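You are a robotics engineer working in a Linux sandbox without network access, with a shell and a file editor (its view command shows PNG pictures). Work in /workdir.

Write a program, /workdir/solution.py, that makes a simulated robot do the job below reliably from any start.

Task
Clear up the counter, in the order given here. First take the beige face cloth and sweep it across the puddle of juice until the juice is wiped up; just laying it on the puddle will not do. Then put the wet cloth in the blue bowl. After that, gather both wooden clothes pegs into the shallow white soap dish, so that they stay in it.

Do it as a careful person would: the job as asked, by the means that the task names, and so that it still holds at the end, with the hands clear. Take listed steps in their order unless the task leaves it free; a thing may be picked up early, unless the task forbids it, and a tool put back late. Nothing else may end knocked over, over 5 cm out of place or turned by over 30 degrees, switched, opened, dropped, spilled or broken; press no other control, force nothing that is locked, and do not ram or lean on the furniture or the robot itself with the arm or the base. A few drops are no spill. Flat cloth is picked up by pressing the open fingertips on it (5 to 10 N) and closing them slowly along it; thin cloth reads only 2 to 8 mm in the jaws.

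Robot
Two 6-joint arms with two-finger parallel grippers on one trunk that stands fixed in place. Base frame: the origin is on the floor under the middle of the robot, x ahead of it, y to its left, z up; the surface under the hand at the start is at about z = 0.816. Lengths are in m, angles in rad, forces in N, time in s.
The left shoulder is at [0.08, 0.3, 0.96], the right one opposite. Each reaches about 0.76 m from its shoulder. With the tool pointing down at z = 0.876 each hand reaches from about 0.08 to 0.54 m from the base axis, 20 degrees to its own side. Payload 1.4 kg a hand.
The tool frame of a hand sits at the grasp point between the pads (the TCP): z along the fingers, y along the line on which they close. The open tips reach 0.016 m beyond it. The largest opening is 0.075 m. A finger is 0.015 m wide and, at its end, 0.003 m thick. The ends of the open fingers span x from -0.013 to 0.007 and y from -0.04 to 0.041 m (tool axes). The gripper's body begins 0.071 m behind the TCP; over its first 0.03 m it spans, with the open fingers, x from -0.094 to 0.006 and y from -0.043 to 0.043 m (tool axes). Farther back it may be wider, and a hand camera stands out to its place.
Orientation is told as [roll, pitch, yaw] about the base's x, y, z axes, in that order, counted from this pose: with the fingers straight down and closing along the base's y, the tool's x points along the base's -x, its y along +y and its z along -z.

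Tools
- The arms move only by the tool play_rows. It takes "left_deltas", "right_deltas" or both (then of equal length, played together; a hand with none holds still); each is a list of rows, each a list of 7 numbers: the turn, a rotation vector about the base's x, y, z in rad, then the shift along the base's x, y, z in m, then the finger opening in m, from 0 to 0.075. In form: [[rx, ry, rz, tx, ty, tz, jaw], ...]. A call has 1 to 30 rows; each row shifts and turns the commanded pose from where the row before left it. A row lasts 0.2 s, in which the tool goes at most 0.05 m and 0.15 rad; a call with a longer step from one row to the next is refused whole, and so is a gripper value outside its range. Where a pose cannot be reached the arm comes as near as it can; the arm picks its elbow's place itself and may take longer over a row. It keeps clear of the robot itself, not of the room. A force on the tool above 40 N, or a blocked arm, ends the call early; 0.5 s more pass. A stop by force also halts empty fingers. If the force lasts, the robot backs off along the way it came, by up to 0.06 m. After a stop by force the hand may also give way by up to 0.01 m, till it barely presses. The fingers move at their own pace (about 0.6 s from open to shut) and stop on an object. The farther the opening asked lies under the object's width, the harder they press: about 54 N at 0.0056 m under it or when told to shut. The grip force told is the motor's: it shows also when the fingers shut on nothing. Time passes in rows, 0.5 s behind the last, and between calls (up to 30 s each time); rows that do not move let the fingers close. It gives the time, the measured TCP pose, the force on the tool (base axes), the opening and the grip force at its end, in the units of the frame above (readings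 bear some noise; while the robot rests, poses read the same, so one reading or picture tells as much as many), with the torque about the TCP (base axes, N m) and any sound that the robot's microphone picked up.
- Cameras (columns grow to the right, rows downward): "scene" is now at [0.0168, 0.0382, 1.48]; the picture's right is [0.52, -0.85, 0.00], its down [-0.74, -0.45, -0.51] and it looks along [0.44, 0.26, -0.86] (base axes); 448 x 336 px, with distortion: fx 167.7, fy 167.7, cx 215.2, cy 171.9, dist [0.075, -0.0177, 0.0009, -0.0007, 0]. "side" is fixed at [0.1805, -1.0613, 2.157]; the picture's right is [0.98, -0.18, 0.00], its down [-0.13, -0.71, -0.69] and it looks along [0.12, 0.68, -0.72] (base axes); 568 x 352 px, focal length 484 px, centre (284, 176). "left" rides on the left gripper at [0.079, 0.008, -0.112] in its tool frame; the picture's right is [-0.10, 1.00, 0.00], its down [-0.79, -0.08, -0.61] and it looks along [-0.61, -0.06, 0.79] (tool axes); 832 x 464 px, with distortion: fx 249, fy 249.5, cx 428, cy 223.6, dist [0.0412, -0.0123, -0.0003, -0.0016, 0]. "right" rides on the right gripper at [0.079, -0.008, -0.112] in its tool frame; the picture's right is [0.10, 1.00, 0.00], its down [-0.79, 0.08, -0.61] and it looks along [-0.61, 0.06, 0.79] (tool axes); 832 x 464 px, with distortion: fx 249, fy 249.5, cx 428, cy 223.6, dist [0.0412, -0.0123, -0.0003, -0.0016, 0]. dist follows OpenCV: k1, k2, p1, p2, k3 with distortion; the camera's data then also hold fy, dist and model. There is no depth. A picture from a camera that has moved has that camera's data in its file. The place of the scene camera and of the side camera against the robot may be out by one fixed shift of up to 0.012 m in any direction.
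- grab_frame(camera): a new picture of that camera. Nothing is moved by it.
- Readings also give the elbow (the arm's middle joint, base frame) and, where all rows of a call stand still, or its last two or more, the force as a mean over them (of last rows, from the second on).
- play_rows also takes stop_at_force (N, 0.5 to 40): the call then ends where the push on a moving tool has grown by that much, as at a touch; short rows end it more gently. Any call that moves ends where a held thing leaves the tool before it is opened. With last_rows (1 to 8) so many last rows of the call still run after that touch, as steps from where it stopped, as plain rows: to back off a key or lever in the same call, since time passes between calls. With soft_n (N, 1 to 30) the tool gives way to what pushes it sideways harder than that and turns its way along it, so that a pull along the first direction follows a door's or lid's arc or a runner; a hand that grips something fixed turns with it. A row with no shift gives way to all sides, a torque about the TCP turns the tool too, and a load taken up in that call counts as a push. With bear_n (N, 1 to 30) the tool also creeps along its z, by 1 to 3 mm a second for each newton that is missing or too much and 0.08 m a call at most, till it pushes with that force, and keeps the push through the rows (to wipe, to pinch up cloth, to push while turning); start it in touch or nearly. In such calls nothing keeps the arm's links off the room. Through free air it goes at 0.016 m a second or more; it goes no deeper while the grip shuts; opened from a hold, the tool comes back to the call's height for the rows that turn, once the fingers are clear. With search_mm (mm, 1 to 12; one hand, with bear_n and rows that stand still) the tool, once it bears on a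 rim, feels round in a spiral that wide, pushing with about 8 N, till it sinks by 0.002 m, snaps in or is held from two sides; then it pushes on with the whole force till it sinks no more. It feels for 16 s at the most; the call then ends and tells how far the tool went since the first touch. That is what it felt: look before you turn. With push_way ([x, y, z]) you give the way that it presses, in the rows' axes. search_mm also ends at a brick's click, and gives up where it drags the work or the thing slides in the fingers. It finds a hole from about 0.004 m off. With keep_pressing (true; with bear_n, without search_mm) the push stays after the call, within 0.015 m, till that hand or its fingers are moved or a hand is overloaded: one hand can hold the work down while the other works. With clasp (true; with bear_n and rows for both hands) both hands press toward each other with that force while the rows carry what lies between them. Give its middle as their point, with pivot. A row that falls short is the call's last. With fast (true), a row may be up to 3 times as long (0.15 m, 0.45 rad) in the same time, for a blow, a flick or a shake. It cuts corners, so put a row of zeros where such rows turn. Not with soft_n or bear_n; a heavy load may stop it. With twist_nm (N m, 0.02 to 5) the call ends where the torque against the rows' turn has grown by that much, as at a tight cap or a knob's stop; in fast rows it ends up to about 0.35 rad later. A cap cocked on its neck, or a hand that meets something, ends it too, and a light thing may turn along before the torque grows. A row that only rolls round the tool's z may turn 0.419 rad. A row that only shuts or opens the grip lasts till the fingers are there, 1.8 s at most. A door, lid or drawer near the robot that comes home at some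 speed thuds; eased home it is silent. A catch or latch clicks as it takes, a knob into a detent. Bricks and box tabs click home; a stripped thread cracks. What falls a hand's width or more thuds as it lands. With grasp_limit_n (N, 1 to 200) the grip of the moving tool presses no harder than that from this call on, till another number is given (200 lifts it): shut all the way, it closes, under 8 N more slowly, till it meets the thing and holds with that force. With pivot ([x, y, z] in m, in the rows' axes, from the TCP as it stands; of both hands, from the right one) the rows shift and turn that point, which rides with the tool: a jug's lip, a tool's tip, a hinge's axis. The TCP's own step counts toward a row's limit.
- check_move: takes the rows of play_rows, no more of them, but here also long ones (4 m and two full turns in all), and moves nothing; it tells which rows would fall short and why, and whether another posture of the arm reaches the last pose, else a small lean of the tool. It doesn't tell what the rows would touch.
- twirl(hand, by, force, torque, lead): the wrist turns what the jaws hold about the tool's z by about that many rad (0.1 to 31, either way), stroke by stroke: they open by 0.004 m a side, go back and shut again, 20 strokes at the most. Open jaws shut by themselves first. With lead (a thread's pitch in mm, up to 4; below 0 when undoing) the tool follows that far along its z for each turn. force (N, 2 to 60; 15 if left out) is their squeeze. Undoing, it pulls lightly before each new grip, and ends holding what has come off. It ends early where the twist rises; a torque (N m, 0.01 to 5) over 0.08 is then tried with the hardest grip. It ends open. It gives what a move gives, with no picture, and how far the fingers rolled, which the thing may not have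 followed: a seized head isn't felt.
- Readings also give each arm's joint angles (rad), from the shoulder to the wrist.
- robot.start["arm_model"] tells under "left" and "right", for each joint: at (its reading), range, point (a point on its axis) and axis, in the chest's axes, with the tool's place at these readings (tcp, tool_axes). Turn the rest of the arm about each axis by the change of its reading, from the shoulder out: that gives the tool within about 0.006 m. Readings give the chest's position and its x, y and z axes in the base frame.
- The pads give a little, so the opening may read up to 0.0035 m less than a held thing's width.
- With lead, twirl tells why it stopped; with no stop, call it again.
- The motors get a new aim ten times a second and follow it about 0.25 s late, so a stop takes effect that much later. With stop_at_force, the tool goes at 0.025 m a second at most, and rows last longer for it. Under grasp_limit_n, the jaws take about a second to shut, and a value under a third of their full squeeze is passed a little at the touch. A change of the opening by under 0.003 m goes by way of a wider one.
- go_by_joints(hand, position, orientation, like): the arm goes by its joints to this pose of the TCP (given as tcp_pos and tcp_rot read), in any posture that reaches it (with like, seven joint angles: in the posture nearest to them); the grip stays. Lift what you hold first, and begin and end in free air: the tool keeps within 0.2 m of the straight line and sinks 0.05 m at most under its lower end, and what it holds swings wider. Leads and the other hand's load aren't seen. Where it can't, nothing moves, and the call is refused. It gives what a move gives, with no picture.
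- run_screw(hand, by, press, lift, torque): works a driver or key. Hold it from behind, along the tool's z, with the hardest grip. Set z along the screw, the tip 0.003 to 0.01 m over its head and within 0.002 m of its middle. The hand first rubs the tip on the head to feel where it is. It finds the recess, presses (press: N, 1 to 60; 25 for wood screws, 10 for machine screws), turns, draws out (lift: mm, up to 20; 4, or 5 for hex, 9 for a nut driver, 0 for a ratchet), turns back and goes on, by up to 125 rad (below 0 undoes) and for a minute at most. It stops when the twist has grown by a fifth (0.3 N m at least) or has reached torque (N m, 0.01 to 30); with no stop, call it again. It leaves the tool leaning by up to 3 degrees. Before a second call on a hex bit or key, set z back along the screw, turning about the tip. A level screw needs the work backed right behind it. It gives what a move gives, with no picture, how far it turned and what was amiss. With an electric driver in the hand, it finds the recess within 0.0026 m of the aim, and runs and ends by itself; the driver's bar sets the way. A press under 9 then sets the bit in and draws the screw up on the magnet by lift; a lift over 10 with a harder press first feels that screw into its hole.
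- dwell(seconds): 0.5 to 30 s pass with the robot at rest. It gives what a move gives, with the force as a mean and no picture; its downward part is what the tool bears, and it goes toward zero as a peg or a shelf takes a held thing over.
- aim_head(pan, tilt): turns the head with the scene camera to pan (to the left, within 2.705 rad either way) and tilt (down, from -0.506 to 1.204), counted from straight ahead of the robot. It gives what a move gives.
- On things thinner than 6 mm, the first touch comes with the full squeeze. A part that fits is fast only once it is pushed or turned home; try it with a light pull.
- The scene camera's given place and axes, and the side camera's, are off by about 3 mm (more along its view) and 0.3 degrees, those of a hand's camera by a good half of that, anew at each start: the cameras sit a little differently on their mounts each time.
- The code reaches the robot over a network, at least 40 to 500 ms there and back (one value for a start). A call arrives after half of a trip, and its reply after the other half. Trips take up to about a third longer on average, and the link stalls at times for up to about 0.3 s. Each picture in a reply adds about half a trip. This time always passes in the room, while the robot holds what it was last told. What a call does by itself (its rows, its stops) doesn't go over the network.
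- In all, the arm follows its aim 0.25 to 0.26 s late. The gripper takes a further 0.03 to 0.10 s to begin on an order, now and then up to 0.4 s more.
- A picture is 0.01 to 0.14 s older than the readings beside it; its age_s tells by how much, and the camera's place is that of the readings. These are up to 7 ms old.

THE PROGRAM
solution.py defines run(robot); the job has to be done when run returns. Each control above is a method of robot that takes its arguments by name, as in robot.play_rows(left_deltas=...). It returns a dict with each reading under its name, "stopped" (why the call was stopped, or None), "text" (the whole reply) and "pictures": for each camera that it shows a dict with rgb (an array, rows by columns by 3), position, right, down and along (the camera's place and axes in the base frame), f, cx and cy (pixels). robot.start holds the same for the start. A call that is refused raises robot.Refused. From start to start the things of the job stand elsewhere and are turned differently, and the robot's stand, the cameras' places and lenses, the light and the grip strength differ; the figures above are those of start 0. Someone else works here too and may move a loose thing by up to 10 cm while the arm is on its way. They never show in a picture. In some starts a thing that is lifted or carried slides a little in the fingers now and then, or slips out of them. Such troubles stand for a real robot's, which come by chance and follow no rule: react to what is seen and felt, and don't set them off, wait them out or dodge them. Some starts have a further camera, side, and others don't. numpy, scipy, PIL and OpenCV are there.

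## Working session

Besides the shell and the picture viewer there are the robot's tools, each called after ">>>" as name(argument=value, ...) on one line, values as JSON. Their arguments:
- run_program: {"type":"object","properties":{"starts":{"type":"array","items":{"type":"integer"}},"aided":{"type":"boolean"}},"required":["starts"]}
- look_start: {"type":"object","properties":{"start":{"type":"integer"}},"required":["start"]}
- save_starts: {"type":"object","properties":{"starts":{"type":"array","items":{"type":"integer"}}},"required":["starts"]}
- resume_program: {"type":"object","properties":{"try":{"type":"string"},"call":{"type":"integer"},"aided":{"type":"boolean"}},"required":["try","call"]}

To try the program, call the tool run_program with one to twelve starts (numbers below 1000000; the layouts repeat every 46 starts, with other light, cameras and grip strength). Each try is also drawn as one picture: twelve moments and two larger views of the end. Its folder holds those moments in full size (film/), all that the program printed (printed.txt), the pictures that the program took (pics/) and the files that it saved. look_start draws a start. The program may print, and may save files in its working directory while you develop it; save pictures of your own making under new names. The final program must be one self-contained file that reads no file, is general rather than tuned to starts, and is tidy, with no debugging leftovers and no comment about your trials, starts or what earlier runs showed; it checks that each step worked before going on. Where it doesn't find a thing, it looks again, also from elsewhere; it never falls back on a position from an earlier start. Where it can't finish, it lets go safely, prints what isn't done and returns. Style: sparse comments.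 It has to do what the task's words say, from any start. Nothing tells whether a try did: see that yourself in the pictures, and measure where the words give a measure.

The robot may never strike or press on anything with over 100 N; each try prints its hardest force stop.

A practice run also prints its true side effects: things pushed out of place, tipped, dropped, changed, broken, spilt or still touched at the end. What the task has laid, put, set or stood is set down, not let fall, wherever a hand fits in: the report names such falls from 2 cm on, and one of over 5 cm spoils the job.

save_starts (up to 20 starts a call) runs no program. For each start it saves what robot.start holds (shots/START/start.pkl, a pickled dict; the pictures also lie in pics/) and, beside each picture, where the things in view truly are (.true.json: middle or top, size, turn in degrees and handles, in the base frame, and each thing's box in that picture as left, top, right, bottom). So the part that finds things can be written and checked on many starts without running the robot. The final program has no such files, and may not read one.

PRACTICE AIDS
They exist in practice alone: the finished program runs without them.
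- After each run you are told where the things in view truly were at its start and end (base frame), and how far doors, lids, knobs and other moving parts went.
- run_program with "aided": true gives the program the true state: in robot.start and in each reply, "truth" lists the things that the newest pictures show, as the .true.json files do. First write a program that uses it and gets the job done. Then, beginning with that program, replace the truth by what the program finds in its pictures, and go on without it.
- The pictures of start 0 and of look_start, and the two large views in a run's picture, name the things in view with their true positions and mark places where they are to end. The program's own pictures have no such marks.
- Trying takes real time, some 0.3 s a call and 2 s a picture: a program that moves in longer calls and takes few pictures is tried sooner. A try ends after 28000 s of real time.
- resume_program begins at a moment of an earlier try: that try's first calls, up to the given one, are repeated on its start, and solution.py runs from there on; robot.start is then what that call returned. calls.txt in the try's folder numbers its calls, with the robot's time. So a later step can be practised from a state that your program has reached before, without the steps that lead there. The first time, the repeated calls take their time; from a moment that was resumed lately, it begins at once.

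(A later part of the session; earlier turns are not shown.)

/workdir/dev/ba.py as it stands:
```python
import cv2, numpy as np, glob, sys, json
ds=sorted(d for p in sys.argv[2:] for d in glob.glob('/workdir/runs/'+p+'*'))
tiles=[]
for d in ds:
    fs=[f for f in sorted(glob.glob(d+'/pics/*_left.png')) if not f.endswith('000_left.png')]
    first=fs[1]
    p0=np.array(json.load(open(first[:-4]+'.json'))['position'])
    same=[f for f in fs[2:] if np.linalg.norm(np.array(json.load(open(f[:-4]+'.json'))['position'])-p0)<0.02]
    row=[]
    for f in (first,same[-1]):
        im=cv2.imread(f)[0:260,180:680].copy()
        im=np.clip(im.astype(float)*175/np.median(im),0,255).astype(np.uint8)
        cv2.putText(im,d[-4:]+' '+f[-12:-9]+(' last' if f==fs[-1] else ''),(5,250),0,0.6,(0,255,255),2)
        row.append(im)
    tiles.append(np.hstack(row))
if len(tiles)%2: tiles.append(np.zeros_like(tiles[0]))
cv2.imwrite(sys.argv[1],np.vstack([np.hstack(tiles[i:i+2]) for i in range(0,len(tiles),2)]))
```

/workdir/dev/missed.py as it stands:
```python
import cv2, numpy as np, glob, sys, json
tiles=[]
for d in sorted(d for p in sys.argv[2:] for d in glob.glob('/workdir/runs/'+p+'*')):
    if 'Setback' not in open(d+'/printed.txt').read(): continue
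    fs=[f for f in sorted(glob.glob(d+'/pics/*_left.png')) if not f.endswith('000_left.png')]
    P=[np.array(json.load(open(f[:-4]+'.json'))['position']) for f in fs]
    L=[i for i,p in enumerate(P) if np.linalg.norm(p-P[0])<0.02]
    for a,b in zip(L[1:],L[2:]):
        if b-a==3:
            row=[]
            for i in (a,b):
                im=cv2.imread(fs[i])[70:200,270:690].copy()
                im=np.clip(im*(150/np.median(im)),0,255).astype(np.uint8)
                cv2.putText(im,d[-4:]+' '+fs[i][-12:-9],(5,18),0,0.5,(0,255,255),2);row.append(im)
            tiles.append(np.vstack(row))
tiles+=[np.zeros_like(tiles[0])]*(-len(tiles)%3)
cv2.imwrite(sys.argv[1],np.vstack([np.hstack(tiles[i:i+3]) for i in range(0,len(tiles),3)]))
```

View /workdir/dev/a.png

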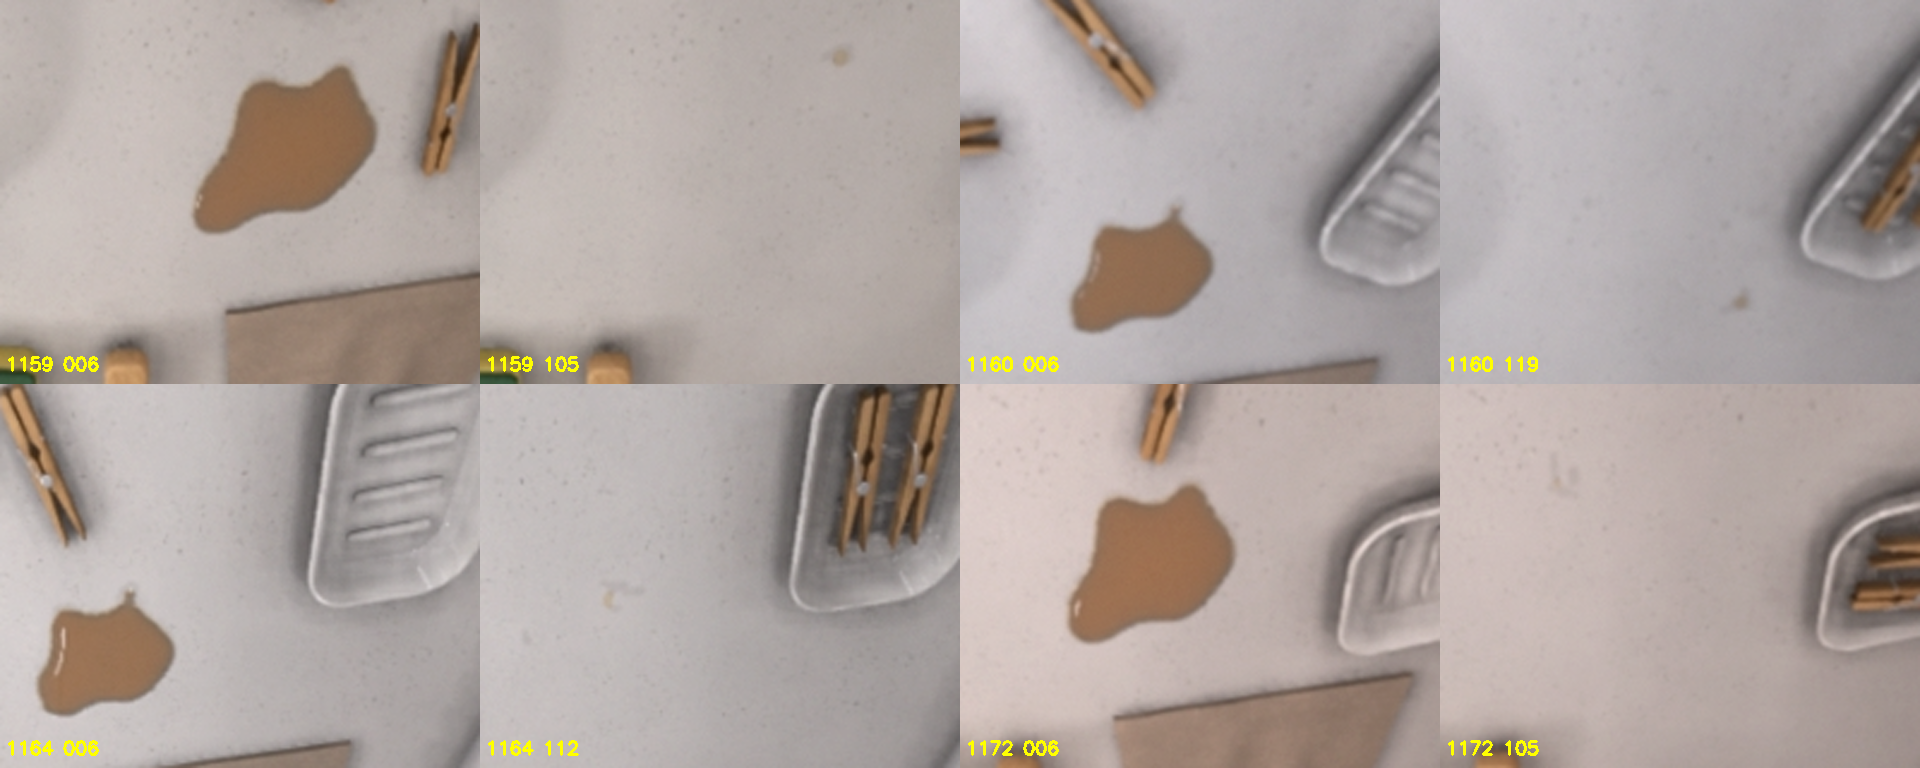

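>>> run_program(starts=[1173,1175,1176,1177,1178,1180,1182,1183,1184,1185,1186,1187])

```text
start 1173: the program ran to its end; ended at 215 s after 88 calls; force stops 0; side effects: none; picture: runs/050_start1173/film.png
truly, at the start (base frame, m): face cloth middle [0.765, 0.328, 0.82]; small plastic bowl middle [0.517, -0.077, 0.852], turned 39.0 degrees; clothes peg middle [0.441, 0.269, 0.821], turned 37.0 degrees; soap dish middle [0.482, 0.423, 0.828], turned 11.0 degrees; clothes peg middle [0.428, 0.192, 0.821], turned 10.0 degrees; top towel drawer middle [0.593, 0.244, 0.657], slid to 0.0 (shut 0.0, open 0.4); nail brush middle [0.73, 0.13, 0.833], turned -5.0 degrees; sponge middle [0.73, 0.02, 0.832]; left cupboard door middle [0.409, -0.241, 0.443], turned to 0.0 degrees (shut 0.0, open 95.0)
truly, at the end (base frame, m): face cloth middle [0.526, -0.061, 0.85]; small plastic bowl middle [0.517, -0.077, 0.852], turned 39.0 degrees; clothes peg middle [0.475, 0.445, 0.829], turned 16.0 degrees; soap dish middle [0.483, 0.421, 0.828], turned 10.0 degrees; clothes peg middle [0.484, 0.41, 0.83], turned 15.0 degrees; nail brush middle [0.73, 0.13, 0.833], turned -5.0 degrees; left cupboard door middle [0.409, -0.241, 0.443], turned to 0.0 degrees (shut 0.0, open 95.0)
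truly, parts that move: top towel drawer slides from 0 (shut) to 400 (open) mm: 0 at the start, 0 to 0 on the way, 0 at the end; left cupboard door turns from 0 (shut) to 95 (open) degrees: 0 at the start, 0 to 0 on the way, 0 at the end; shower gel bottle flip lid turns from 0 (shut) to 150 (open) degrees: -0 at the start, -0 to -0 on the way, -0 at the end; conditioner bottle flip lid turns from 0 (shut) to 150 (open) degrees: -0 at the start, -0 to -0 on the way, -0 at the end; cream cleaner flip lid turns from 0 (shut) to 150 (open) degrees: -0 at the start, -0 to -0 on the way, -0 at the end; second towel drawer slides from 0 (shut) to 400 (open) mm: 0 at the start, 0 to 0 on the way, 0 at the end; spray bottle trigger turns from 0 (shut) to 20 (open) degrees: -0 at the start, -0 to -0 on the way, -0 at the end

start 1175: the program ran to its end; ended at 195 s after 78 calls; force stops 0; side effects: none; picture: runs/050_start1175/film.png
truly, at the start (base frame, m): face cloth middle [0.715, 0.328, 0.82]; small plastic bowl middle [0.44, 0.02, 0.852], turned 89.0 degrees; clothes peg middle [0.434, 0.305, 0.821], turned 1.0 degrees; soap dish middle [0.495, 0.429, 0.828], turned -19.0 degrees; clothes peg middle [0.381, 0.201, 0.821], turned -38.0 degrees; top towel drawer middle [0.543, 0.244, 0.657], slid to 0.0 (shut 0.0, open 0.4); nail brush middle [0.68, 0.13, 0.833], turned -5.0 degrees; sponge middle [0.68, 0.02, 0.832]; left cupboard door middle [0.359, -0.241, 0.443], turned to 0.0 degrees (shut 0.0, open 95.0)
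truly, at the end (base frame, m): face cloth middle [0.438, 0.015, 0.848]; small plastic bowl middle [0.44, 0.02, 0.852], turned 89.0 degrees; clothes peg middle [0.49, 0.446, 0.83], turned -2.0 degrees; soap dish middle [0.495, 0.428, 0.828], turned -19.0 degrees; clothes peg middle [0.495, 0.419, 0.83], turned -2.0 degrees; nail brush middle [0.68, 0.13, 0.833], turned -5.0 degrees; sponge middle [0.68, 0.02, 0.832]; left cupboard door middle [0.359, -0.241, 0.443], turned to 0.0 degrees (shut 0.0, open 95.0)
truly, parts that move: top towel drawer slides from 0 (shut) to 400 (open) mm: 0 at the start, 0 to 0 on the way, 0 at the end; left cupboard door turns from 0 (shut) to 95 (open) degrees: 0 at the start, 0 to 0 on the way, 0 at the end; shower gel bottle flip lid turns from 0 (shut) to 150 (open) degrees: -0 at the start, -0 to -0 on the way, -0 at the end; conditioner bottle flip lid turns from 0 (shut) to 150 (open) degrees: -0 at the start, -0 to -0 on the way, -0 at the end; cream cleaner flip lid turns from 0 (shut) to 150 (open) degrees: -0 at the start, -0 to -0 on the way, -0 at the end; second towel drawer slides from 0 (shut) to 400 (open) mm: 0 at the start, 0 to 0 on the way, 0 at the end; spray bottle trigger turns from 0 (shut) to 20 (open) degrees: -0 at the start, -0 to -0 on the way, -0 at the end

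start 1176: the program ran to its end; ended at 227 s after 86 calls; force stops 0; side effects: none; picture: runs/050_start1176/film.png
truly, at the start (base frame, m): face cloth middle [0.765, 0.328, 0.82]; small plastic bowl middle [0.515, -0.022, 0.852], turned 31.0 degrees; clothes peg middle [0.468, 0.297, 0.821], turned -75.0 degrees; soap dish middle [0.449, 0.439, 0.828], turned -174.0 degrees; clothes peg middle [0.47, 0.173, 0.821], turned 109.0 degrees; top towel drawer middle [0.593, 0.244, 0.657], slid to 0.0 (shut 0.0, open 0.4); nail brush middle [0.73, 0.13, 0.833], turned -5.0 degrees; sponge middle [0.73, 0.02, 0.832]; left cupboard door middle [0.409, -0.241, 0.443], turned to 0.0 degrees (shut 0.0, open 95.0)
truly, at the end (base frame, m): face cloth middle [0.518, -0.013, 0.848]; small plastic bowl middle [0.515, -0.022, 0.852], turned 31.0 degrees; clothes peg middle [0.456, 0.428, 0.832], turned 19.0 degrees; soap dish middle [0.449, 0.438, 0.828], turned -174.0 degrees; clothes peg middle [0.449, 0.456, 0.83], turned -167.0 degrees; nail brush middle [0.73, 0.13, 0.833], turned -5.0 degrees; left cupboard door middle [0.409, -0.241, 0.443], turned to 0.0 degrees (shut 0.0, open 95.0)
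truly, parts that move: top towel drawer slides from 0 (shut) to 400 (open) mm: 0 at the start, 0 to 0 on the way, 0 at the end; left cupboard door turns from 0 (shut) to 95 (open) degrees: 0 at the start, 0 to 0 on the way, 0 at the end; shower gel bottle flip lid turns from 0 (shut) to 150 (open) degrees: -0 at the start, -0 to -0 on the way, -0 at the end; conditioner bottle flip lid turns from 0 (shut) to 150 (open) degrees: -0 at the start, -0 to -0 on the way, -0 at the end; cream cleaner flip lid turns from 0 (shut) to 150 (open) degrees: -0 at the start, -0 to -0 on the way, -0 at the end; second towel drawer slides from 0 (shut) to 400 (open) mm: 0 at the start, 0 to 0 on the way, 0 at the end

start 1177: the program ran to its end; ended at 222 s after 94 calls; force stops 0; side effects: none; picture: runs/050_start1177/film.png
truly, at the start (base frame, m): face cloth middle [0.765, 0.328, 0.82]; small plastic bowl middle [0.508, 0.039, 0.852], turned 76.0 degrees; clothes peg middle [0.471, 0.26, 0.821], turned 102.0 degrees; soap dish middle [0.505, 0.395, 0.828], turned -86.0 degrees; clothes peg middle [0.405, 0.219, 0.821], turned 153.0 degrees; top towel drawer middle [0.593, 0.244, 0.657], slid to 0.0 (shut 0.0, open 0.4); nail brush middle [0.73, 0.13, 0.833], turned -5.0 degrees; sponge middle [0.73, 0.02, 0.832]; left cupboard door middle [0.409, -0.241, 0.443], turned to 0.0 degrees (shut 0.0, open 95.0)
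truly, at the end (base frame, m): face cloth middle [0.509, 0.054, 0.85]; small plastic bowl middle [0.508, 0.039, 0.852], turned 76.0 degrees; clothes peg middle [0.498, 0.408, 0.83], turned -102.0 degrees; soap dish middle [0.504, 0.396, 0.828], turned -85.0 degrees; clothes peg middle [0.522, 0.392, 0.83], turned -102.0 degrees; nail brush middle [0.73, 0.13, 0.833], turned -5.0 degrees; left cupboard door middle [0.409, -0.241, 0.443], turned to 0.0 degrees (shut 0.0, open 95.0)
truly, parts that move: top towel drawer slides from 0 (shut) to 400 (open) mm: 0 at the start, 0 to 0 on the way, 0 at the end; left cupboard door turns from 0 (shut) to 95 (open) degrees: 0 at the start, 0 to 0 on the way, 0 at the end; shower gel bottle flip lid turns from 0 (shut) to 150 (open) degrees: -0 at the start, -0 to -0 on the way, -0 at the end; conditioner bottle flip lid turns from 0 (shut) to 150 (open) degrees: -0 at the start, -0 to -0 on the way, -0 at the end; cream cleaner flip lid turns from 0 (shut) to 150 (open) degrees: -0 at the start, -0 to -0 on the way, -0 at the end; second towel drawer slides from 0 (shut) to 400 (open) mm: 0 at the start, 0 to 0 on the way, 0 at the end; spray bottle trigger turns from 0 (shut) to 20 (open) degrees: -0 at the start, -0 to -0 on the way, -0 at the end

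start 1178: the program ran to its end; ended at 203 s after 79 calls; force stops 0; side effects: none; picture: runs/050_start1178/film.png
truly, at the start (base frame, m): face cloth middle [0.765, 0.378, 0.82]; small plastic bowl middle [0.541, 0.011, 0.852], turned -104.0 degrees; clothes peg middle [0.428, 0.429, 0.821], turned -121.0 degrees; soap dish middle [0.531, 0.468, 0.828], turned -178.0 degrees; clothes peg middle [0.453, 0.187, 0.821], turned -94.0 degrees; top towel drawer middle [0.593, 0.294, 0.657], slid to 0.0 (shut 0.0, open 0.4); nail brush middle [0.73, 0.18, 0.833], turned -5.0 degrees; sponge middle [0.73, 0.07, 0.832]
truly, at the end (base frame, m): face cloth middle [0.535, 0.008, 0.848]; small plastic bowl middle [0.541, 0.011, 0.852], turned -104.0 degrees; clothes peg middle [0.536, 0.484, 0.83], turned -174.0 degrees; soap dish middle [0.531, 0.468, 0.828], turned -178.0 degrees; clothes peg middle [0.532, 0.453, 0.83], turned 1.0 degrees; nail brush middle [0.73, 0.18, 0.833], turned -5.0 degrees; sponge middle [0.73, 0.07, 0.832]
truly, parts that move: top towel drawer slides from 0 (shut) to 400 (open) mm: 0 at the start, 0 to 0 on the way, 0 at the end; shower gel bottle flip lid turns from 0 (shut) to 150 (open) degrees: -0 at the start, -0 to -0 on the way, -0 at the end; cream cleaner flip lid turns from 0 (shut) to 150 (open) degrees: -0 at the start, -0 to -0 on the way, -0 at the end; conditioner bottle flip lid turns from 0 (shut) to 150 (open) degrees: -0 at the start, -0 to -0 on the way, -0 at the end; second towel drawer slides from 0 (shut) to 400 (open) mm: 0 at the start, 0 to 0 on the way, 0 at the end

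start 1180: the program ran to its end; ended at 223 s after 97 calls; force stops 0; side effects: none; picture: runs/050_start1180/film.png
truly, at the start (base frame, m): face cloth middle [0.765, 0.378, 0.82]; small plastic bowl middle [0.484, 0.054, 0.852], turned 92.0 degrees; clothes peg middle [0.454, 0.314, 0.821], turned -171.0 degrees; soap dish middle [0.449, 0.436, 0.828], turned 87.0 degrees; clothes peg middle [0.482, 0.199, 0.821], turned 100.0 degrees; top towel drawer middle [0.593, 0.294, 0.657], slid to 0.0 (shut 0.0, open 0.4); nail brush middle [0.73, 0.18, 0.833], turned -5.0 degrees; sponge middle [0.73, 0.07, 0.832]
truly, at the end (base frame, m): face cloth middle [0.481, 0.051, 0.849]; small plastic bowl middle [0.484, 0.054, 0.852], turned 92.0 degrees; clothes peg middle [0.436, 0.442, 0.83], turned -107.0 degrees; soap dish middle [0.448, 0.436, 0.828], turned 86.0 degrees; clothes peg middle [0.466, 0.436, 0.83], turned -108.0 degrees; nail brush middle [0.73, 0.18, 0.833], turned -5.0 degrees; sponge middle [0.73, 0.07, 0.832]
truly, parts that move: top towel drawer slides from 0 (shut) to 400 (open) mm: 0 at the start, 0 to 0 on the way, 0 at the end; shower gel bottle flip lid turns from 0 (shut) to 150 (open) degrees: -0 at the start, -0 to -0 on the way, -0 at the end; conditioner bottle flip lid turns from 0 (shut) to 150 (open) degrees: -0 at the start, -0 to -0 on the way, -0 at the end; cream cleaner flip lid turns from 0 (shut) to 150 (open) degrees: -0 at the start, -0 to -0 on the way, -0 at the end; second towel drawer slides from 0 (shut) to 400 (open) mm: 0 at the start, 0 to 0 on the way, 0 at the end; spray bottle trigger turns from 0 (shut) to 20 (open) degrees: -0 at the start, -0 to -0 on the way, -0 at the end
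Setback: the fingers did not shut on the peg alone

start 1182: the program ran to its end; ended at 211 s after 90 calls; force stops 0; side effects: none; picture: runs/050_start1182/film.png
truly, at the start (base frame, m): face cloth middle [0.765, 0.278, 0.82]; small plastic bowl middle [0.532, -0.075, 0.852], turned 35.0 degrees; clothes peg middle [0.46, 0.244, 0.821], turned 27.0 degrees; soap dish middle [0.449, 0.373, 0.828], turned -143.0 degrees; clothes peg middle [0.453, 0.145, 0.821], turned -100.0 degrees; top towel drawer middle [0.593, 0.194, 0.657], slid to 0.0 (shut 0.0, open 0.4); nail brush middle [0.73, 0.08, 0.833], turned -5.0 degrees; sponge middle [0.73, -0.03, 0.832]; left cupboard door middle [0.409, -0.291, 0.443], turned to 0.0 degrees (shut 0.0, open 95.0)
truly, at the end (base frame, m): face cloth middle [0.529, -0.062, 0.851]; small plastic bowl middle [0.532, -0.075, 0.852], turned 35.0 degrees; clothes peg middle [0.438, 0.39, 0.83], turned 23.0 degrees; soap dish middle [0.448, 0.373, 0.828], turned -144.0 degrees; clothes peg middle [0.444, 0.363, 0.83], turned 23.0 degrees; sponge middle [0.73, -0.03, 0.832]; nail brush middle [0.73, 0.08, 0.833], turned -5.0 degrees; left cupboard door middle [0.409, -0.291, 0.443], turned to 0.0 degrees (shut 0.0, open 95.0)
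truly, parts that move: top towel drawer slides from 0 (shut) to 400 (open) mm: 0 at the start, 0 to 0 on the way, 0 at the end; left cupboard door turns from 0 (shut) to 95 (open) degrees: 0 at the start, 0 to 0 on the way, 0 at the end; shower gel bottle flip lid turns from 0 (shut) to 150 (open) degrees: -0 at the start, -0 to -0 on the way, -0 at the end; conditioner bottle flip lid turns from 0 (shut) to 150 (open) degrees: -0 at the start, -0 to -0 on the way, -0 at the end; cream cleaner flip lid turns from 0 (shut) to 150 (open) degrees: -0 at the start, -0 to -0 on the way, -0 at the end; second towel drawer slides from 0 (shut) to 400 (open) mm: 0 at the start, 0 to 0 on the way, 0 at the end

start 1183: the program ran to its end; ended at 218 s after 79 calls; force stops 0; side effects: none; picture: runs/050_start1183/film.png
truly, at the start (base frame, m): face cloth middle [0.715, 0.328, 0.82]; small plastic bowl middle [0.52, 0.05, 0.852], turned -90.0 degrees; clothes peg middle [0.364, 0.348, 0.821], turned -61.0 degrees; soap dish middle [0.509, 0.39, 0.828], turned 2.0 degrees; clothes peg middle [0.4, 0.065, 0.821], turned 70.0 degrees; top towel drawer middle [0.543, 0.244, 0.657], slid to 0.0 (shut 0.0, open 0.4); nail brush middle [0.68, 0.13, 0.833], turned -5.0 degrees; sponge middle [0.68, 0.02, 0.832]; left cupboard door middle [0.359, -0.241, 0.443], turned to 0.0 degrees (shut 0.0, open 95.0)
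truly, at the end (base frame, m): face cloth middle [0.516, 0.03, 0.85]; small plastic bowl middle [0.52, 0.05, 0.852], turned -90.0 degrees; clothes peg middle [0.508, 0.374, 0.83], turned 10.0 degrees; soap dish middle [0.509, 0.391, 0.828], turned 2.0 degrees; clothes peg middle [0.506, 0.404, 0.83], turned 10.0 degrees; nail brush middle [0.68, 0.13, 0.833], turned -5.0 degrees; sponge middle [0.68, 0.02, 0.832]; left cupboard door middle [0.359, -0.241, 0.443], turned to 0.0 degrees (shut 0.0, open 95.0)
truly, parts that move: top towel drawer slides from 0 (shut) to 400 (open) mm: 0 at the start, 0 to 0 on the way, 0 at the end; left cupboard door turns from 0 (shut) to 95 (open) degrees: 0 at the start, 0 to 0 on the way, 0 at the end; shower gel bottle flip lid turns from 0 (shut) to 150 (open) degrees: -0 at the start, -0 to -0 on the way, -0 at the end; conditioner bottle flip lid turns from 0 (shut) to 150 (open) degrees: -0 at the start, -0 to -0 on the way, -0 at the end; cream cleaner flip lid turns from 0 (shut) to 150 (open) degrees: -0 at the start, -0 to -0 on the way, -0 at the end; second towel drawer slides from 0 (shut) to 400 (open) mm: 0 at the start, 0 to 0 on the way, 0 at the end; spray bottle trigger turns from 0 (shut) to 20 (open) degrees: -0 at the start, -0 to -0 on the way, -0 at the end

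start 1184: the program ran to its end; ended at 202 s after 89 calls; force stops 0; side effects: none; picture: runs/050_start1184/film.png
truly, at the start (base frame, m): face cloth middle [0.765, 0.328, 0.82]; small plastic bowl middle [0.487, -0.036, 0.852], turned 52.0 degrees; clothes peg middle [0.527, 0.322, 0.821], turned -10.0 degrees; soap dish middle [0.553, 0.413, 0.828], turned -94.0 degrees; clothes peg middle [0.423, 0.283, 0.821], turned 11.0 degrees; top towel drawer middle [0.593, 0.244, 0.657], slid to 0.0 (shut 0.0, open 0.4); nail brush middle [0.73, 0.13, 0.833], turned -5.0 degrees; sponge middle [0.73, 0.02, 0.832]; left cupboard door middle [0.409, -0.241, 0.443], turned to 0.0 degrees (shut 0.0, open 95.0)
truly, at the end (base frame, m): face cloth middle [0.492, -0.046, 0.85]; small plastic bowl middle [0.487, -0.036, 0.852], turned 52.0 degrees; clothes peg middle [0.544, 0.415, 0.83], turned 69.0 degrees; soap dish middle [0.553, 0.413, 0.828], turned -94.0 degrees; clothes peg middle [0.573, 0.396, 0.831], turned 73.0 degrees; nail brush middle [0.73, 0.13, 0.833], turned -5.0 degrees; left cupboard door middle [0.409, -0.241, 0.443], turned to 0.0 degrees (shut 0.0, open 95.0)
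truly, parts that move: top towel drawer slides from 0 (shut) to 400 (open) mm: 0 at the start, 0 to 0 on the way, 0 at the end; left cupboard door turns from 0 (shut) to 95 (open) degrees: 0 at the start, 0 to 0 on the way, 0 at the end; shower gel bottle flip lid turns from 0 (shut) to 150 (open) degrees: -0 at the start, -0 to -0 on the way, -0 at the end; second towel drawer slides from 0 (shut) to 400 (open) mm: 0 at the start, 0 to 0 on the way, 0 at the end; conditioner bottle flip lid turns from 0 (shut) to 150 (open) degrees: -0 at the start, -0 to -0 on the way, -0 at the end; cream cleaner flip lid turns from 0 (shut) to 150 (open) degrees: -0 at the start, -0 to -0 on the way, -0 at the end; spray bottle trigger turns from 0 (shut) to 20 (open) degrees: -0 at the start, -0 to -0 on the way, -0 at the end

start 1185: the program ran to its end; ended at 208 s after 81 calls; force stops 0; side effects: none; picture: runs/050_start1185/film.png
truly, at the start (base frame, m): face cloth middle [0.765, 0.328, 0.82]; small plastic bowl middle [0.483, 0.013, 0.852], turned -108.0 degrees; clothes peg middle [0.462, 0.195, 0.821], turned 69.0 degrees; soap dish middle [0.548, 0.46, 0.828], turned 43.0 degrees; clothes peg middle [0.419, 0.287, 0.821], turned -107.0 degrees; top towel drawer middle [0.593, 0.244, 0.657], slid to 0.0 (shut 0.0, open 0.4); nail brush middle [0.73, 0.13, 0.833], turned -5.0 degrees; sponge middle [0.73, 0.02, 0.832]; left cupboard door middle [0.409, -0.241, 0.443], turned to 0.0 degrees (shut 0.0, open 95.0)
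truly, at the end (base frame, m): face cloth middle [0.48, 0.013, 0.85]; small plastic bowl middle [0.483, 0.013, 0.852], turned -108.0 degrees; clothes peg middle [0.552, 0.452, 0.83], turned -156.0 degrees; soap dish middle [0.548, 0.46, 0.828], turned 43.0 degrees; clothes peg middle [0.544, 0.48, 0.83], turned -156.0 degrees; nail brush middle [0.73, 0.13, 0.833], turned -5.0 degrees; left cupboard door middle [0.409, -0.241, 0.443], turned to 0.0 degrees (shut 0.0, open 95.0)
truly, parts that move: top towel drawer slides from 0 (shut) to 400 (open) mm: 0 at the start, 0 to 0 on the way, 0 at the end; left cupboard door turns from 0 (shut) to 95 (open) degrees: 0 at the start, 0 to 0 on the way, 0 at the end; shower gel bottle flip lid turns from 0 (shut) to 150 (open) degrees: -0 at the start, -0 to -0 on the way, -0 at the end; conditioner bottle flip lid turns from 0 (shut) to 150 (open) degrees: -0 at the start, -0 to -0 on the way, -0 at the end; cream cleaner flip lid turns from 0 (shut) to 150 (open) degrees: -0 at the start, -0 to -0 on the way, -0 at the end; second towel drawer slides from 0 (shut) to 400 (open) mm: 0 at the start, 0 to 0 on the way, 0 at the end

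start 1186: the program ran to its end; ended at 196 s after 78 calls; force stops 0; side effects: none; picture: runs/050_start1186/film.png
truly, at the start (base frame, m): face cloth middle [0.765, 0.328, 0.82]; small plastic bowl middle [0.543, 0.017, 0.852], turned -167.0 degrees; clothes peg middle [0.428, 0.322, 0.821], turned -174.0 degrees; soap dish middle [0.475, 0.463, 0.828], turned -31.0 degrees; clothes peg middle [0.439, 0.195, 0.821], turned 66.0 degrees; top towel drawer middle [0.593, 0.244, 0.657], slid to 0.0 (shut 0.0, open 0.4); nail brush middle [0.73, 0.13, 0.833], turned -5.0 degrees; sponge middle [0.73, 0.02, 0.832]; left cupboard door middle [0.409, -0.241, 0.443], turned to 0.0 degrees (shut 0.0, open 95.0)
truly, at the end (base frame, m): face cloth middle [0.554, 0.026, 0.85]; small plastic bowl middle [0.543, 0.017, 0.852], turned -167.0 degrees; clothes peg middle [0.481, 0.489, 0.83], turned 160.0 degrees; soap dish middle [0.476, 0.465, 0.828], turned -30.0 degrees; clothes peg middle [0.471, 0.458, 0.83], turned -20.0 degrees; nail brush middle [0.73, 0.13, 0.833], turned -5.0 degrees; left cupboard door middle [0.409, -0.241, 0.443], turned to 0.0 degrees (shut 0.0, open 95.0)
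truly, parts that move: top towel drawer slides from 0 (shut) to 400 (open) mm: 0 at the start, 0 to 0 on the way, 0 at the end; left cupboard door turns from 0 (shut) to 95 (open) degrees: 0 at the start, 0 to 0 on the way, 0 at the end; shower gel bottle flip lid turns from 0 (shut) to 150 (open) degrees: -0 at the start, -0 to -0 on the way, -0 at the end; conditioner bottle flip lid turns from 0 (shut) to 150 (open) degrees: -0 at the start, -0 to -0 on the way, -0 at the end; cream cleaner flip lid turns from 0 (shut) to 150 (open) degrees: -0 at the start, -0 to -0 on the way, -0 at the end; second towel drawer slides from 0 (shut) to 400 (open) mm: 0 at the start, 0 to 0 on the way, 0 at the end; spray bottle trigger turns from 0 (shut) to 20 (open) degrees: -0 at the start, -0 to -0 on the way, -0 at the end

start 1187: the program ran to its end; ended at 171 s after 73 calls; force stops 0; side effects: none; picture: runs/050_start1187/film.png
truly, at the start (base frame, m): face cloth middle [0.715, 0.328, 0.82]; small plastic bowl middle [0.426, -0.054, 0.852], turned -26.0 degrees; clothes peg middle [0.389, 0.273, 0.821], turned 107.0 degrees; soap dish middle [0.414, 0.438, 0.828], turned -126.0 degrees; clothes peg middle [0.385, 0.131, 0.821], turned 166.0 degrees; top towel drawer middle [0.543, 0.244, 0.657], slid to 0.0 (shut 0.0, open 0.4); nail brush middle [0.68, 0.13, 0.833], turned -5.0 degrees; sponge middle [0.68, 0.02, 0.832]; left cupboard door middle [0.359, -0.241, 0.443], turned to 0.0 degrees (shut 0.0, open 95.0)
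truly, at the end (base frame, m): face cloth middle [0.414, -0.063, 0.85]; small plastic bowl middle [0.426, -0.054, 0.852], turned -26.0 degrees; clothes peg middle [0.423, 0.431, 0.83], turned -141.0 degrees; soap dish middle [0.413, 0.437, 0.828], turned -126.0 degrees; clothes peg middle [0.405, 0.452, 0.83], turned -141.0 degrees; nail brush middle [0.68, 0.13, 0.833], turned -5.0 degrees; sponge middle [0.68, 0.02, 0.832]; left cupboard door middle [0.359, -0.241, 0.443], turned to 0.0 degrees (shut 0.0, open 95.0)
truly, parts that move: top towel drawer slides from 0 (shut) to 400 (open) mm: 0 at the start, 0 to 0 on the way, 0 at the end; left cupboard door turns from 0 (shut) to 95 (open) degrees: 0 at the start, 0 to 0 on the way, 0 at the end; shower gel bottle flip lid turns from 0 (shut) to 150 (open) degrees: -0 at the start, -0 to -0 on the way, -0 at the end; conditioner bottle flip lid turns from 0 (shut) to 150 (open) degrees: -0 at the start, -0 to -0 on the way, -0 at the end; cream cleaner flip lid turns from 0 (shut) to 150 (open) degrees: -0 at the start, -0 to -0 on the way, -0 at the end; second towel drawer slides from 0 (shut) to 400 (open) mm: 0 at the start, 0 to 0 on the way, 0 at the end; spray bottle trigger turns from 0 (shut) to 20 (open) degrees: -0 at the start, -0 to -0 on the way, -0 at the end
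```

```bash
cd /workdir && python3 dev/ba.py dev/a.png 050_ && python3 dev/missed.py dev/b.png 050_; grep -h . runs/04[789]_*/printed.txt runs/050_*/printed.txt | sort | uniq -c; grep -l Setback runs/04[789]_*/printed.txt runs/050_*/printed.txt | wc -l; md5sum solution.py dev/final_v8.py; grep -n "open(\|pickle\|truth\|imread\|imwrite\|import " solution.py
```

```text
     13 Setback: the fingers did not shut on the peg alone
13
162b44ffd18da6d0d670ca2a68771f4a  solution.py
162b44ffd18da6d0d670ca2a68771f4a  dev/final_v8.py
6:from collections import namedtuple
7:from contextlib import suppress
8:from copy import copy
9:from itertools import product
11:import cv2
12:import numpy as np
13:from scipy.spatial import cKDTree
14:from scipy.spatial.transform import Rotation
```

View /workdir/dev/a.png

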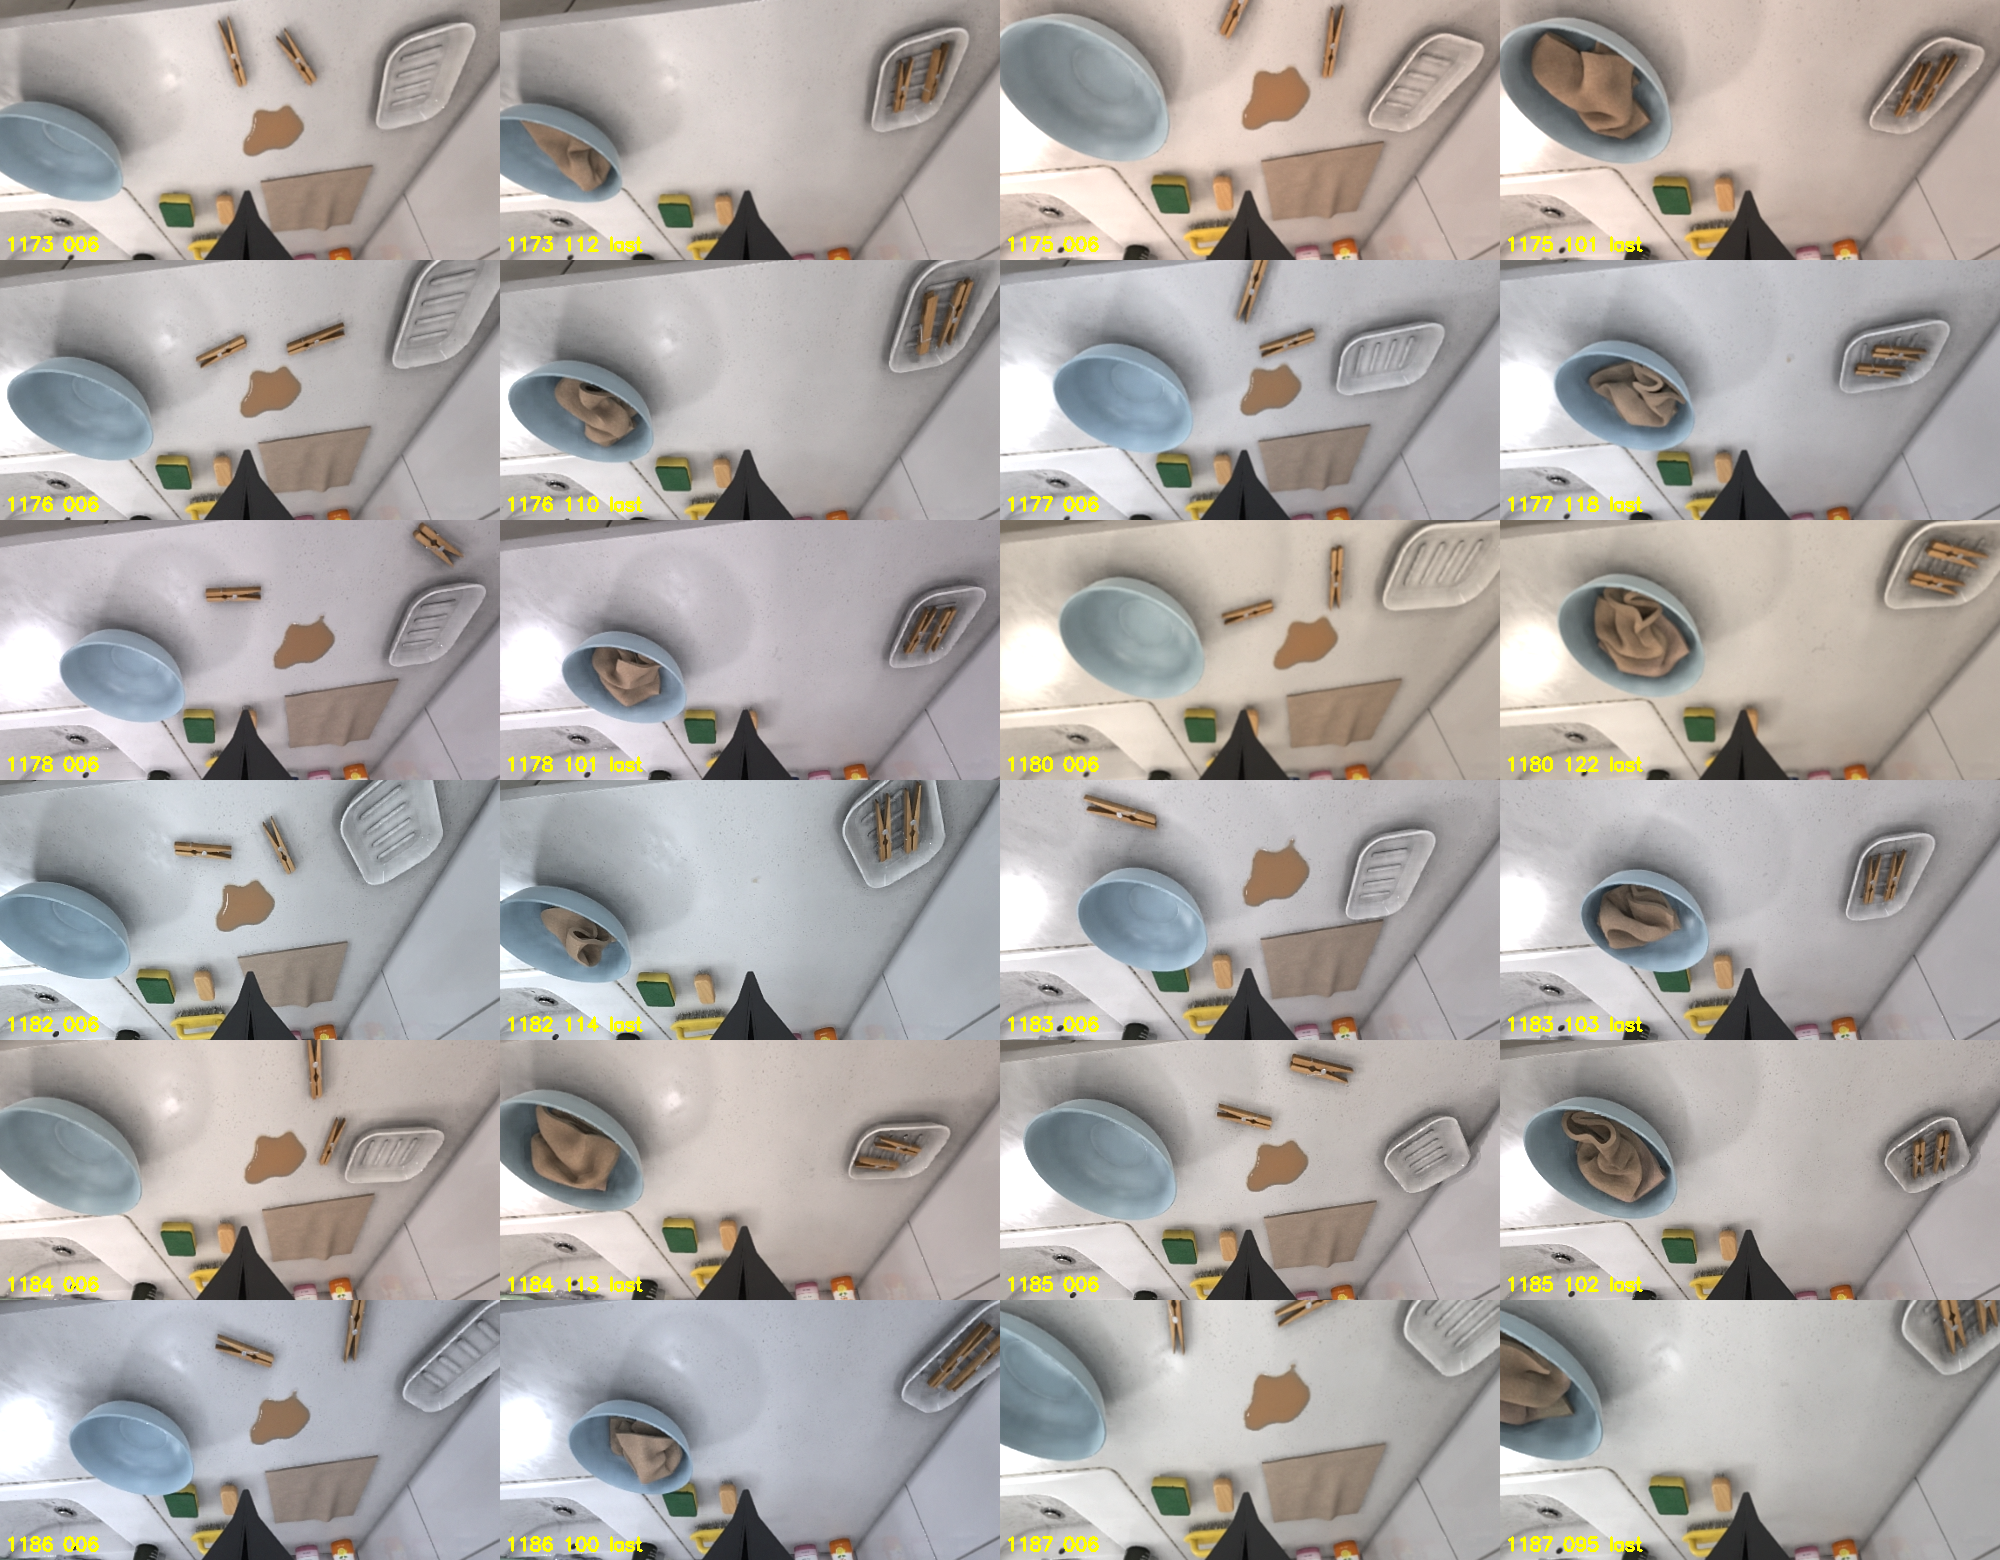

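View /workdir/dev/b.png

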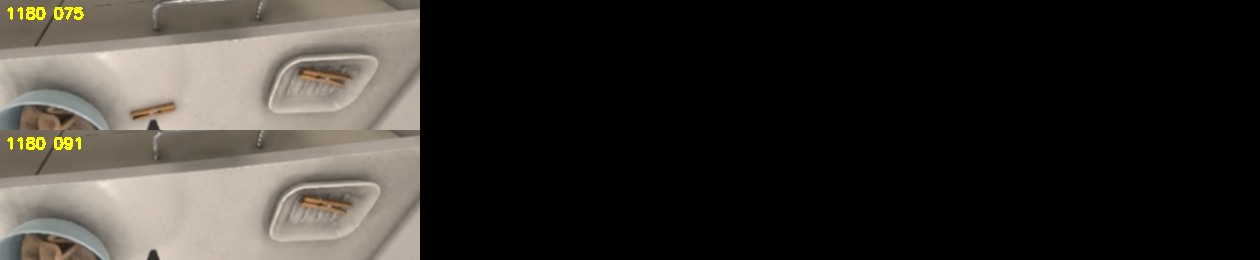

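```bash
cd /workdir && sed -n 1,32p solution.py && grep -n '#\|"""' solution.py | cut -c1-150 && grep -n "print(" solution.py && python3 -m pyflakes solution.py 2>&1 | head; awk 'length>120' solution.py | wc -l
```

```text
"""Wipe up the juice with the face cloth, put the cloth in the bowl, then the pegs in the soap dish.

The left arm does the work and its camera does the measuring. The wrist's angle error is
read off the room's straight edges, and things are found in plan views of the counter.
"""
from collections import namedtuple
from contextlib import suppress
from copy import copy
from itertools import product

import cv2
import numpy as np
from scipy.spatial import cKDTree
from scipy.spatial.transform import Rotation

COUNTER = 0.816
PEG_LENGTH, PEG_WIDTH, PEG_HEIGHT = 0.072, 0.012, 0.010
DISH_HALF, DISH_CORNER, DISH_HEIGHT = np.array([0.0625, 0.045]), 0.026, 0.024
IN_DISH, ON_RIM = 0.009, 0.022
BOWL_RADIUS, BOWL_HEIGHT = 0.084, 0.071
WORK_AREA = (0.28, 0.98, -0.32, 0.68)
PEG_AREA = (0.26, 0.76, -0.32, 0.68)
DOWN = np.diag([-1.0, 1.0, -1.0])
UP = np.array([0.0, 0.0, 1.0])
deg = np.radians
norm = np.linalg.norm


class Setback(Exception):
    pass


1:"""Wipe up the juice with the face cloth, put the cloth in the bowl, then the pegs in the soap dish.
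5:"""
50:    """Tool rotation: the camera faces along yaw, lean swings the fingers that way, bank to the left."""
55:    """Corner points of the two fingers and of the palm, in the tool frame."""
65:    """Kinematics with narrowed joint ranges: a nearly straight elbow makes the readings unreliable."""
139:        """Normals of the planes through the camera and each straight edge, and the edges' lengths."""
154:    """Offsets of the three wrist joints that make the room's edges run along the base axes."""
210:    """A picture as log brightness, warmth (red over blue) and yellowness, with the hand masked out."""
227:        """Where the line of sight to a point of the counter passes that height."""
233:    """A view resampled on a level plane: rows run along x, columns along y."""
259:    """Moves the left hand in true poses and takes its pictures."""
297:        """The rotation to ask for so that the tool truly has rot, or None where it is out of reach."""
309:        """Rot, leaned away from the shoulder as little as it takes to reach pos."""
318:        """The tool's tilt and yaw against the line from the shoulder, which blend within the wrist's range."""
329:        """Close-set poses on straight lines through the given ones, leaned wherever the reach calls for it."""
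370:        """Go to a nearby pose and take up what the soft joints leave between the tool and pos."""
377:        """Go down by depth, and on until the tips bear: the force shows it, or the soft arm trails by give."""
410:    """Signed distance from the dish's rim, negative inside."""
432:    """Where the plan is brown or orange, as cloth, juice and wood are."""
456:    """The rim's height is fitted too, as the camera's own height is uncertain."""
489:    """The one or two pegs that cover the points, if any do."""
502:    """How high over the counter the wood at these points lies: on it, in the dish or leaning on the rim."""
511:    """Slim patches of wood colour, and broader ones that are finely streaked as two pegs together are."""
541:    """Points that cover the roundest patch of juice colour."""
552:    """The y of the shaded line where the counter meets the wall on the left."""
560:    """The plan and, in it, the largest broad patch of beige."""
570:    """Whether a second sight of the cloth has its outline around the spot where the first had it."""
576:    """Points near the puddle's place that still show juice, and the share of that place in sight."""
594:    """The pixels of what hangs from the fingertips."""
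601:    """How far to one side of the fingers the middle of the cloth hangs."""
608:    """Points of the cloth in or over the bowl, at the height of its rim."""
616:    """The direction in which cloth hangs over the half of the rim that faces the camera, if any does."""
624:    """Points of the counter that coloured or dark things cover."""
641:# hold is the tool's rotation at no yaw, slide the pads' distance from the peg's middle
643:# the fingertips come down at entry, to that height, and go on by way of start to end
654:    """Where the TCP is when the pads are over xy and the lowest fingertip is at that height."""
659:    """What is known of the counter: pegs are the loose ones, laid those in the dish, front the nearest x in use."""
673:        """The pegs that the view shows loose, and those that it shows within the dish's rim."""
679:        """The greatest y of the wrist's motor, which stands out in line with the forearm."""
698:    """Up, across and down, by the lowest and straightest way that keeps clear of the wall and the bowl."""
725:    """A place for the fingertips a little inside the middle of the cloth's near edge, and the tool's rotation."""
749:    """How far a stroke that ends there would push the peg toward the counter's front edge or against the dish."""
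758:    """Start, end and tool rotation of a stroke over the main patch that keeps the trailing cloth off other things."""
787:    """Cost, place of the pads and tool rotation for laying a held peg in the dish."""
822:    """A grip on the peg with which it can then be laid in the dish, or None."""
831:        # a finger out past the counter's front edge catches on it unless it rides higher than the other
861:    """A push from inside that draws the dish a little way off a peg lying against it, or None."""
889:    """A push along the peg's length to where it can be gripped, aimed more squarely at it with each try."""
917:# where the load can be set down, the opening that frees it, and the height at which to carry it there
931:        """Look, and take the step anew until a look shows that it is done."""
949:        """Close the fingers fully, even after a stop, and note where the load can be set back down."""
952:        with suppress(Setback):  # a fold that is still forming may be reported as lost
957:        """Set down whatever is still held, where it lay or else right below, and draw the hand up."""
983:        """A close look failed: call for a new survey, unless one has since shown the thing at that place."""
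1006:        """Look the counter over from one place after another until everything is accounted for."""
1042:        """Note how much of the cloth lies in the bowl and whether the juice is gone; tell if the views suffice."""
1107:        """Lower the cloth behind the juice and draw it across in a zigzag."""
1119:        """Hold the cloth aside and look at the puddle's place."""
1133:        """Hang the cloth into the bowl, making sure of the bowl's place; return the spot and the rotation."""
1153:        """Let the cloth down into the bowl, draw in what hangs over the rim, and open only once it rests."""
1167:        """Open wide, rise, and feel whether the cloth has come along; if so, lower it again and shake it off."""
1205:        """Bring the fingertips exactly over xy, then down until they bear on what is at about that height."""
1211:        """Make room for the fingers: draw the dish off the peg, or else shove the peg itself."""
941:                print(f"Setback: {trouble}")
1269:            print(f"Not done: {failing}")
python3.13: No module named pyflakes
0
```

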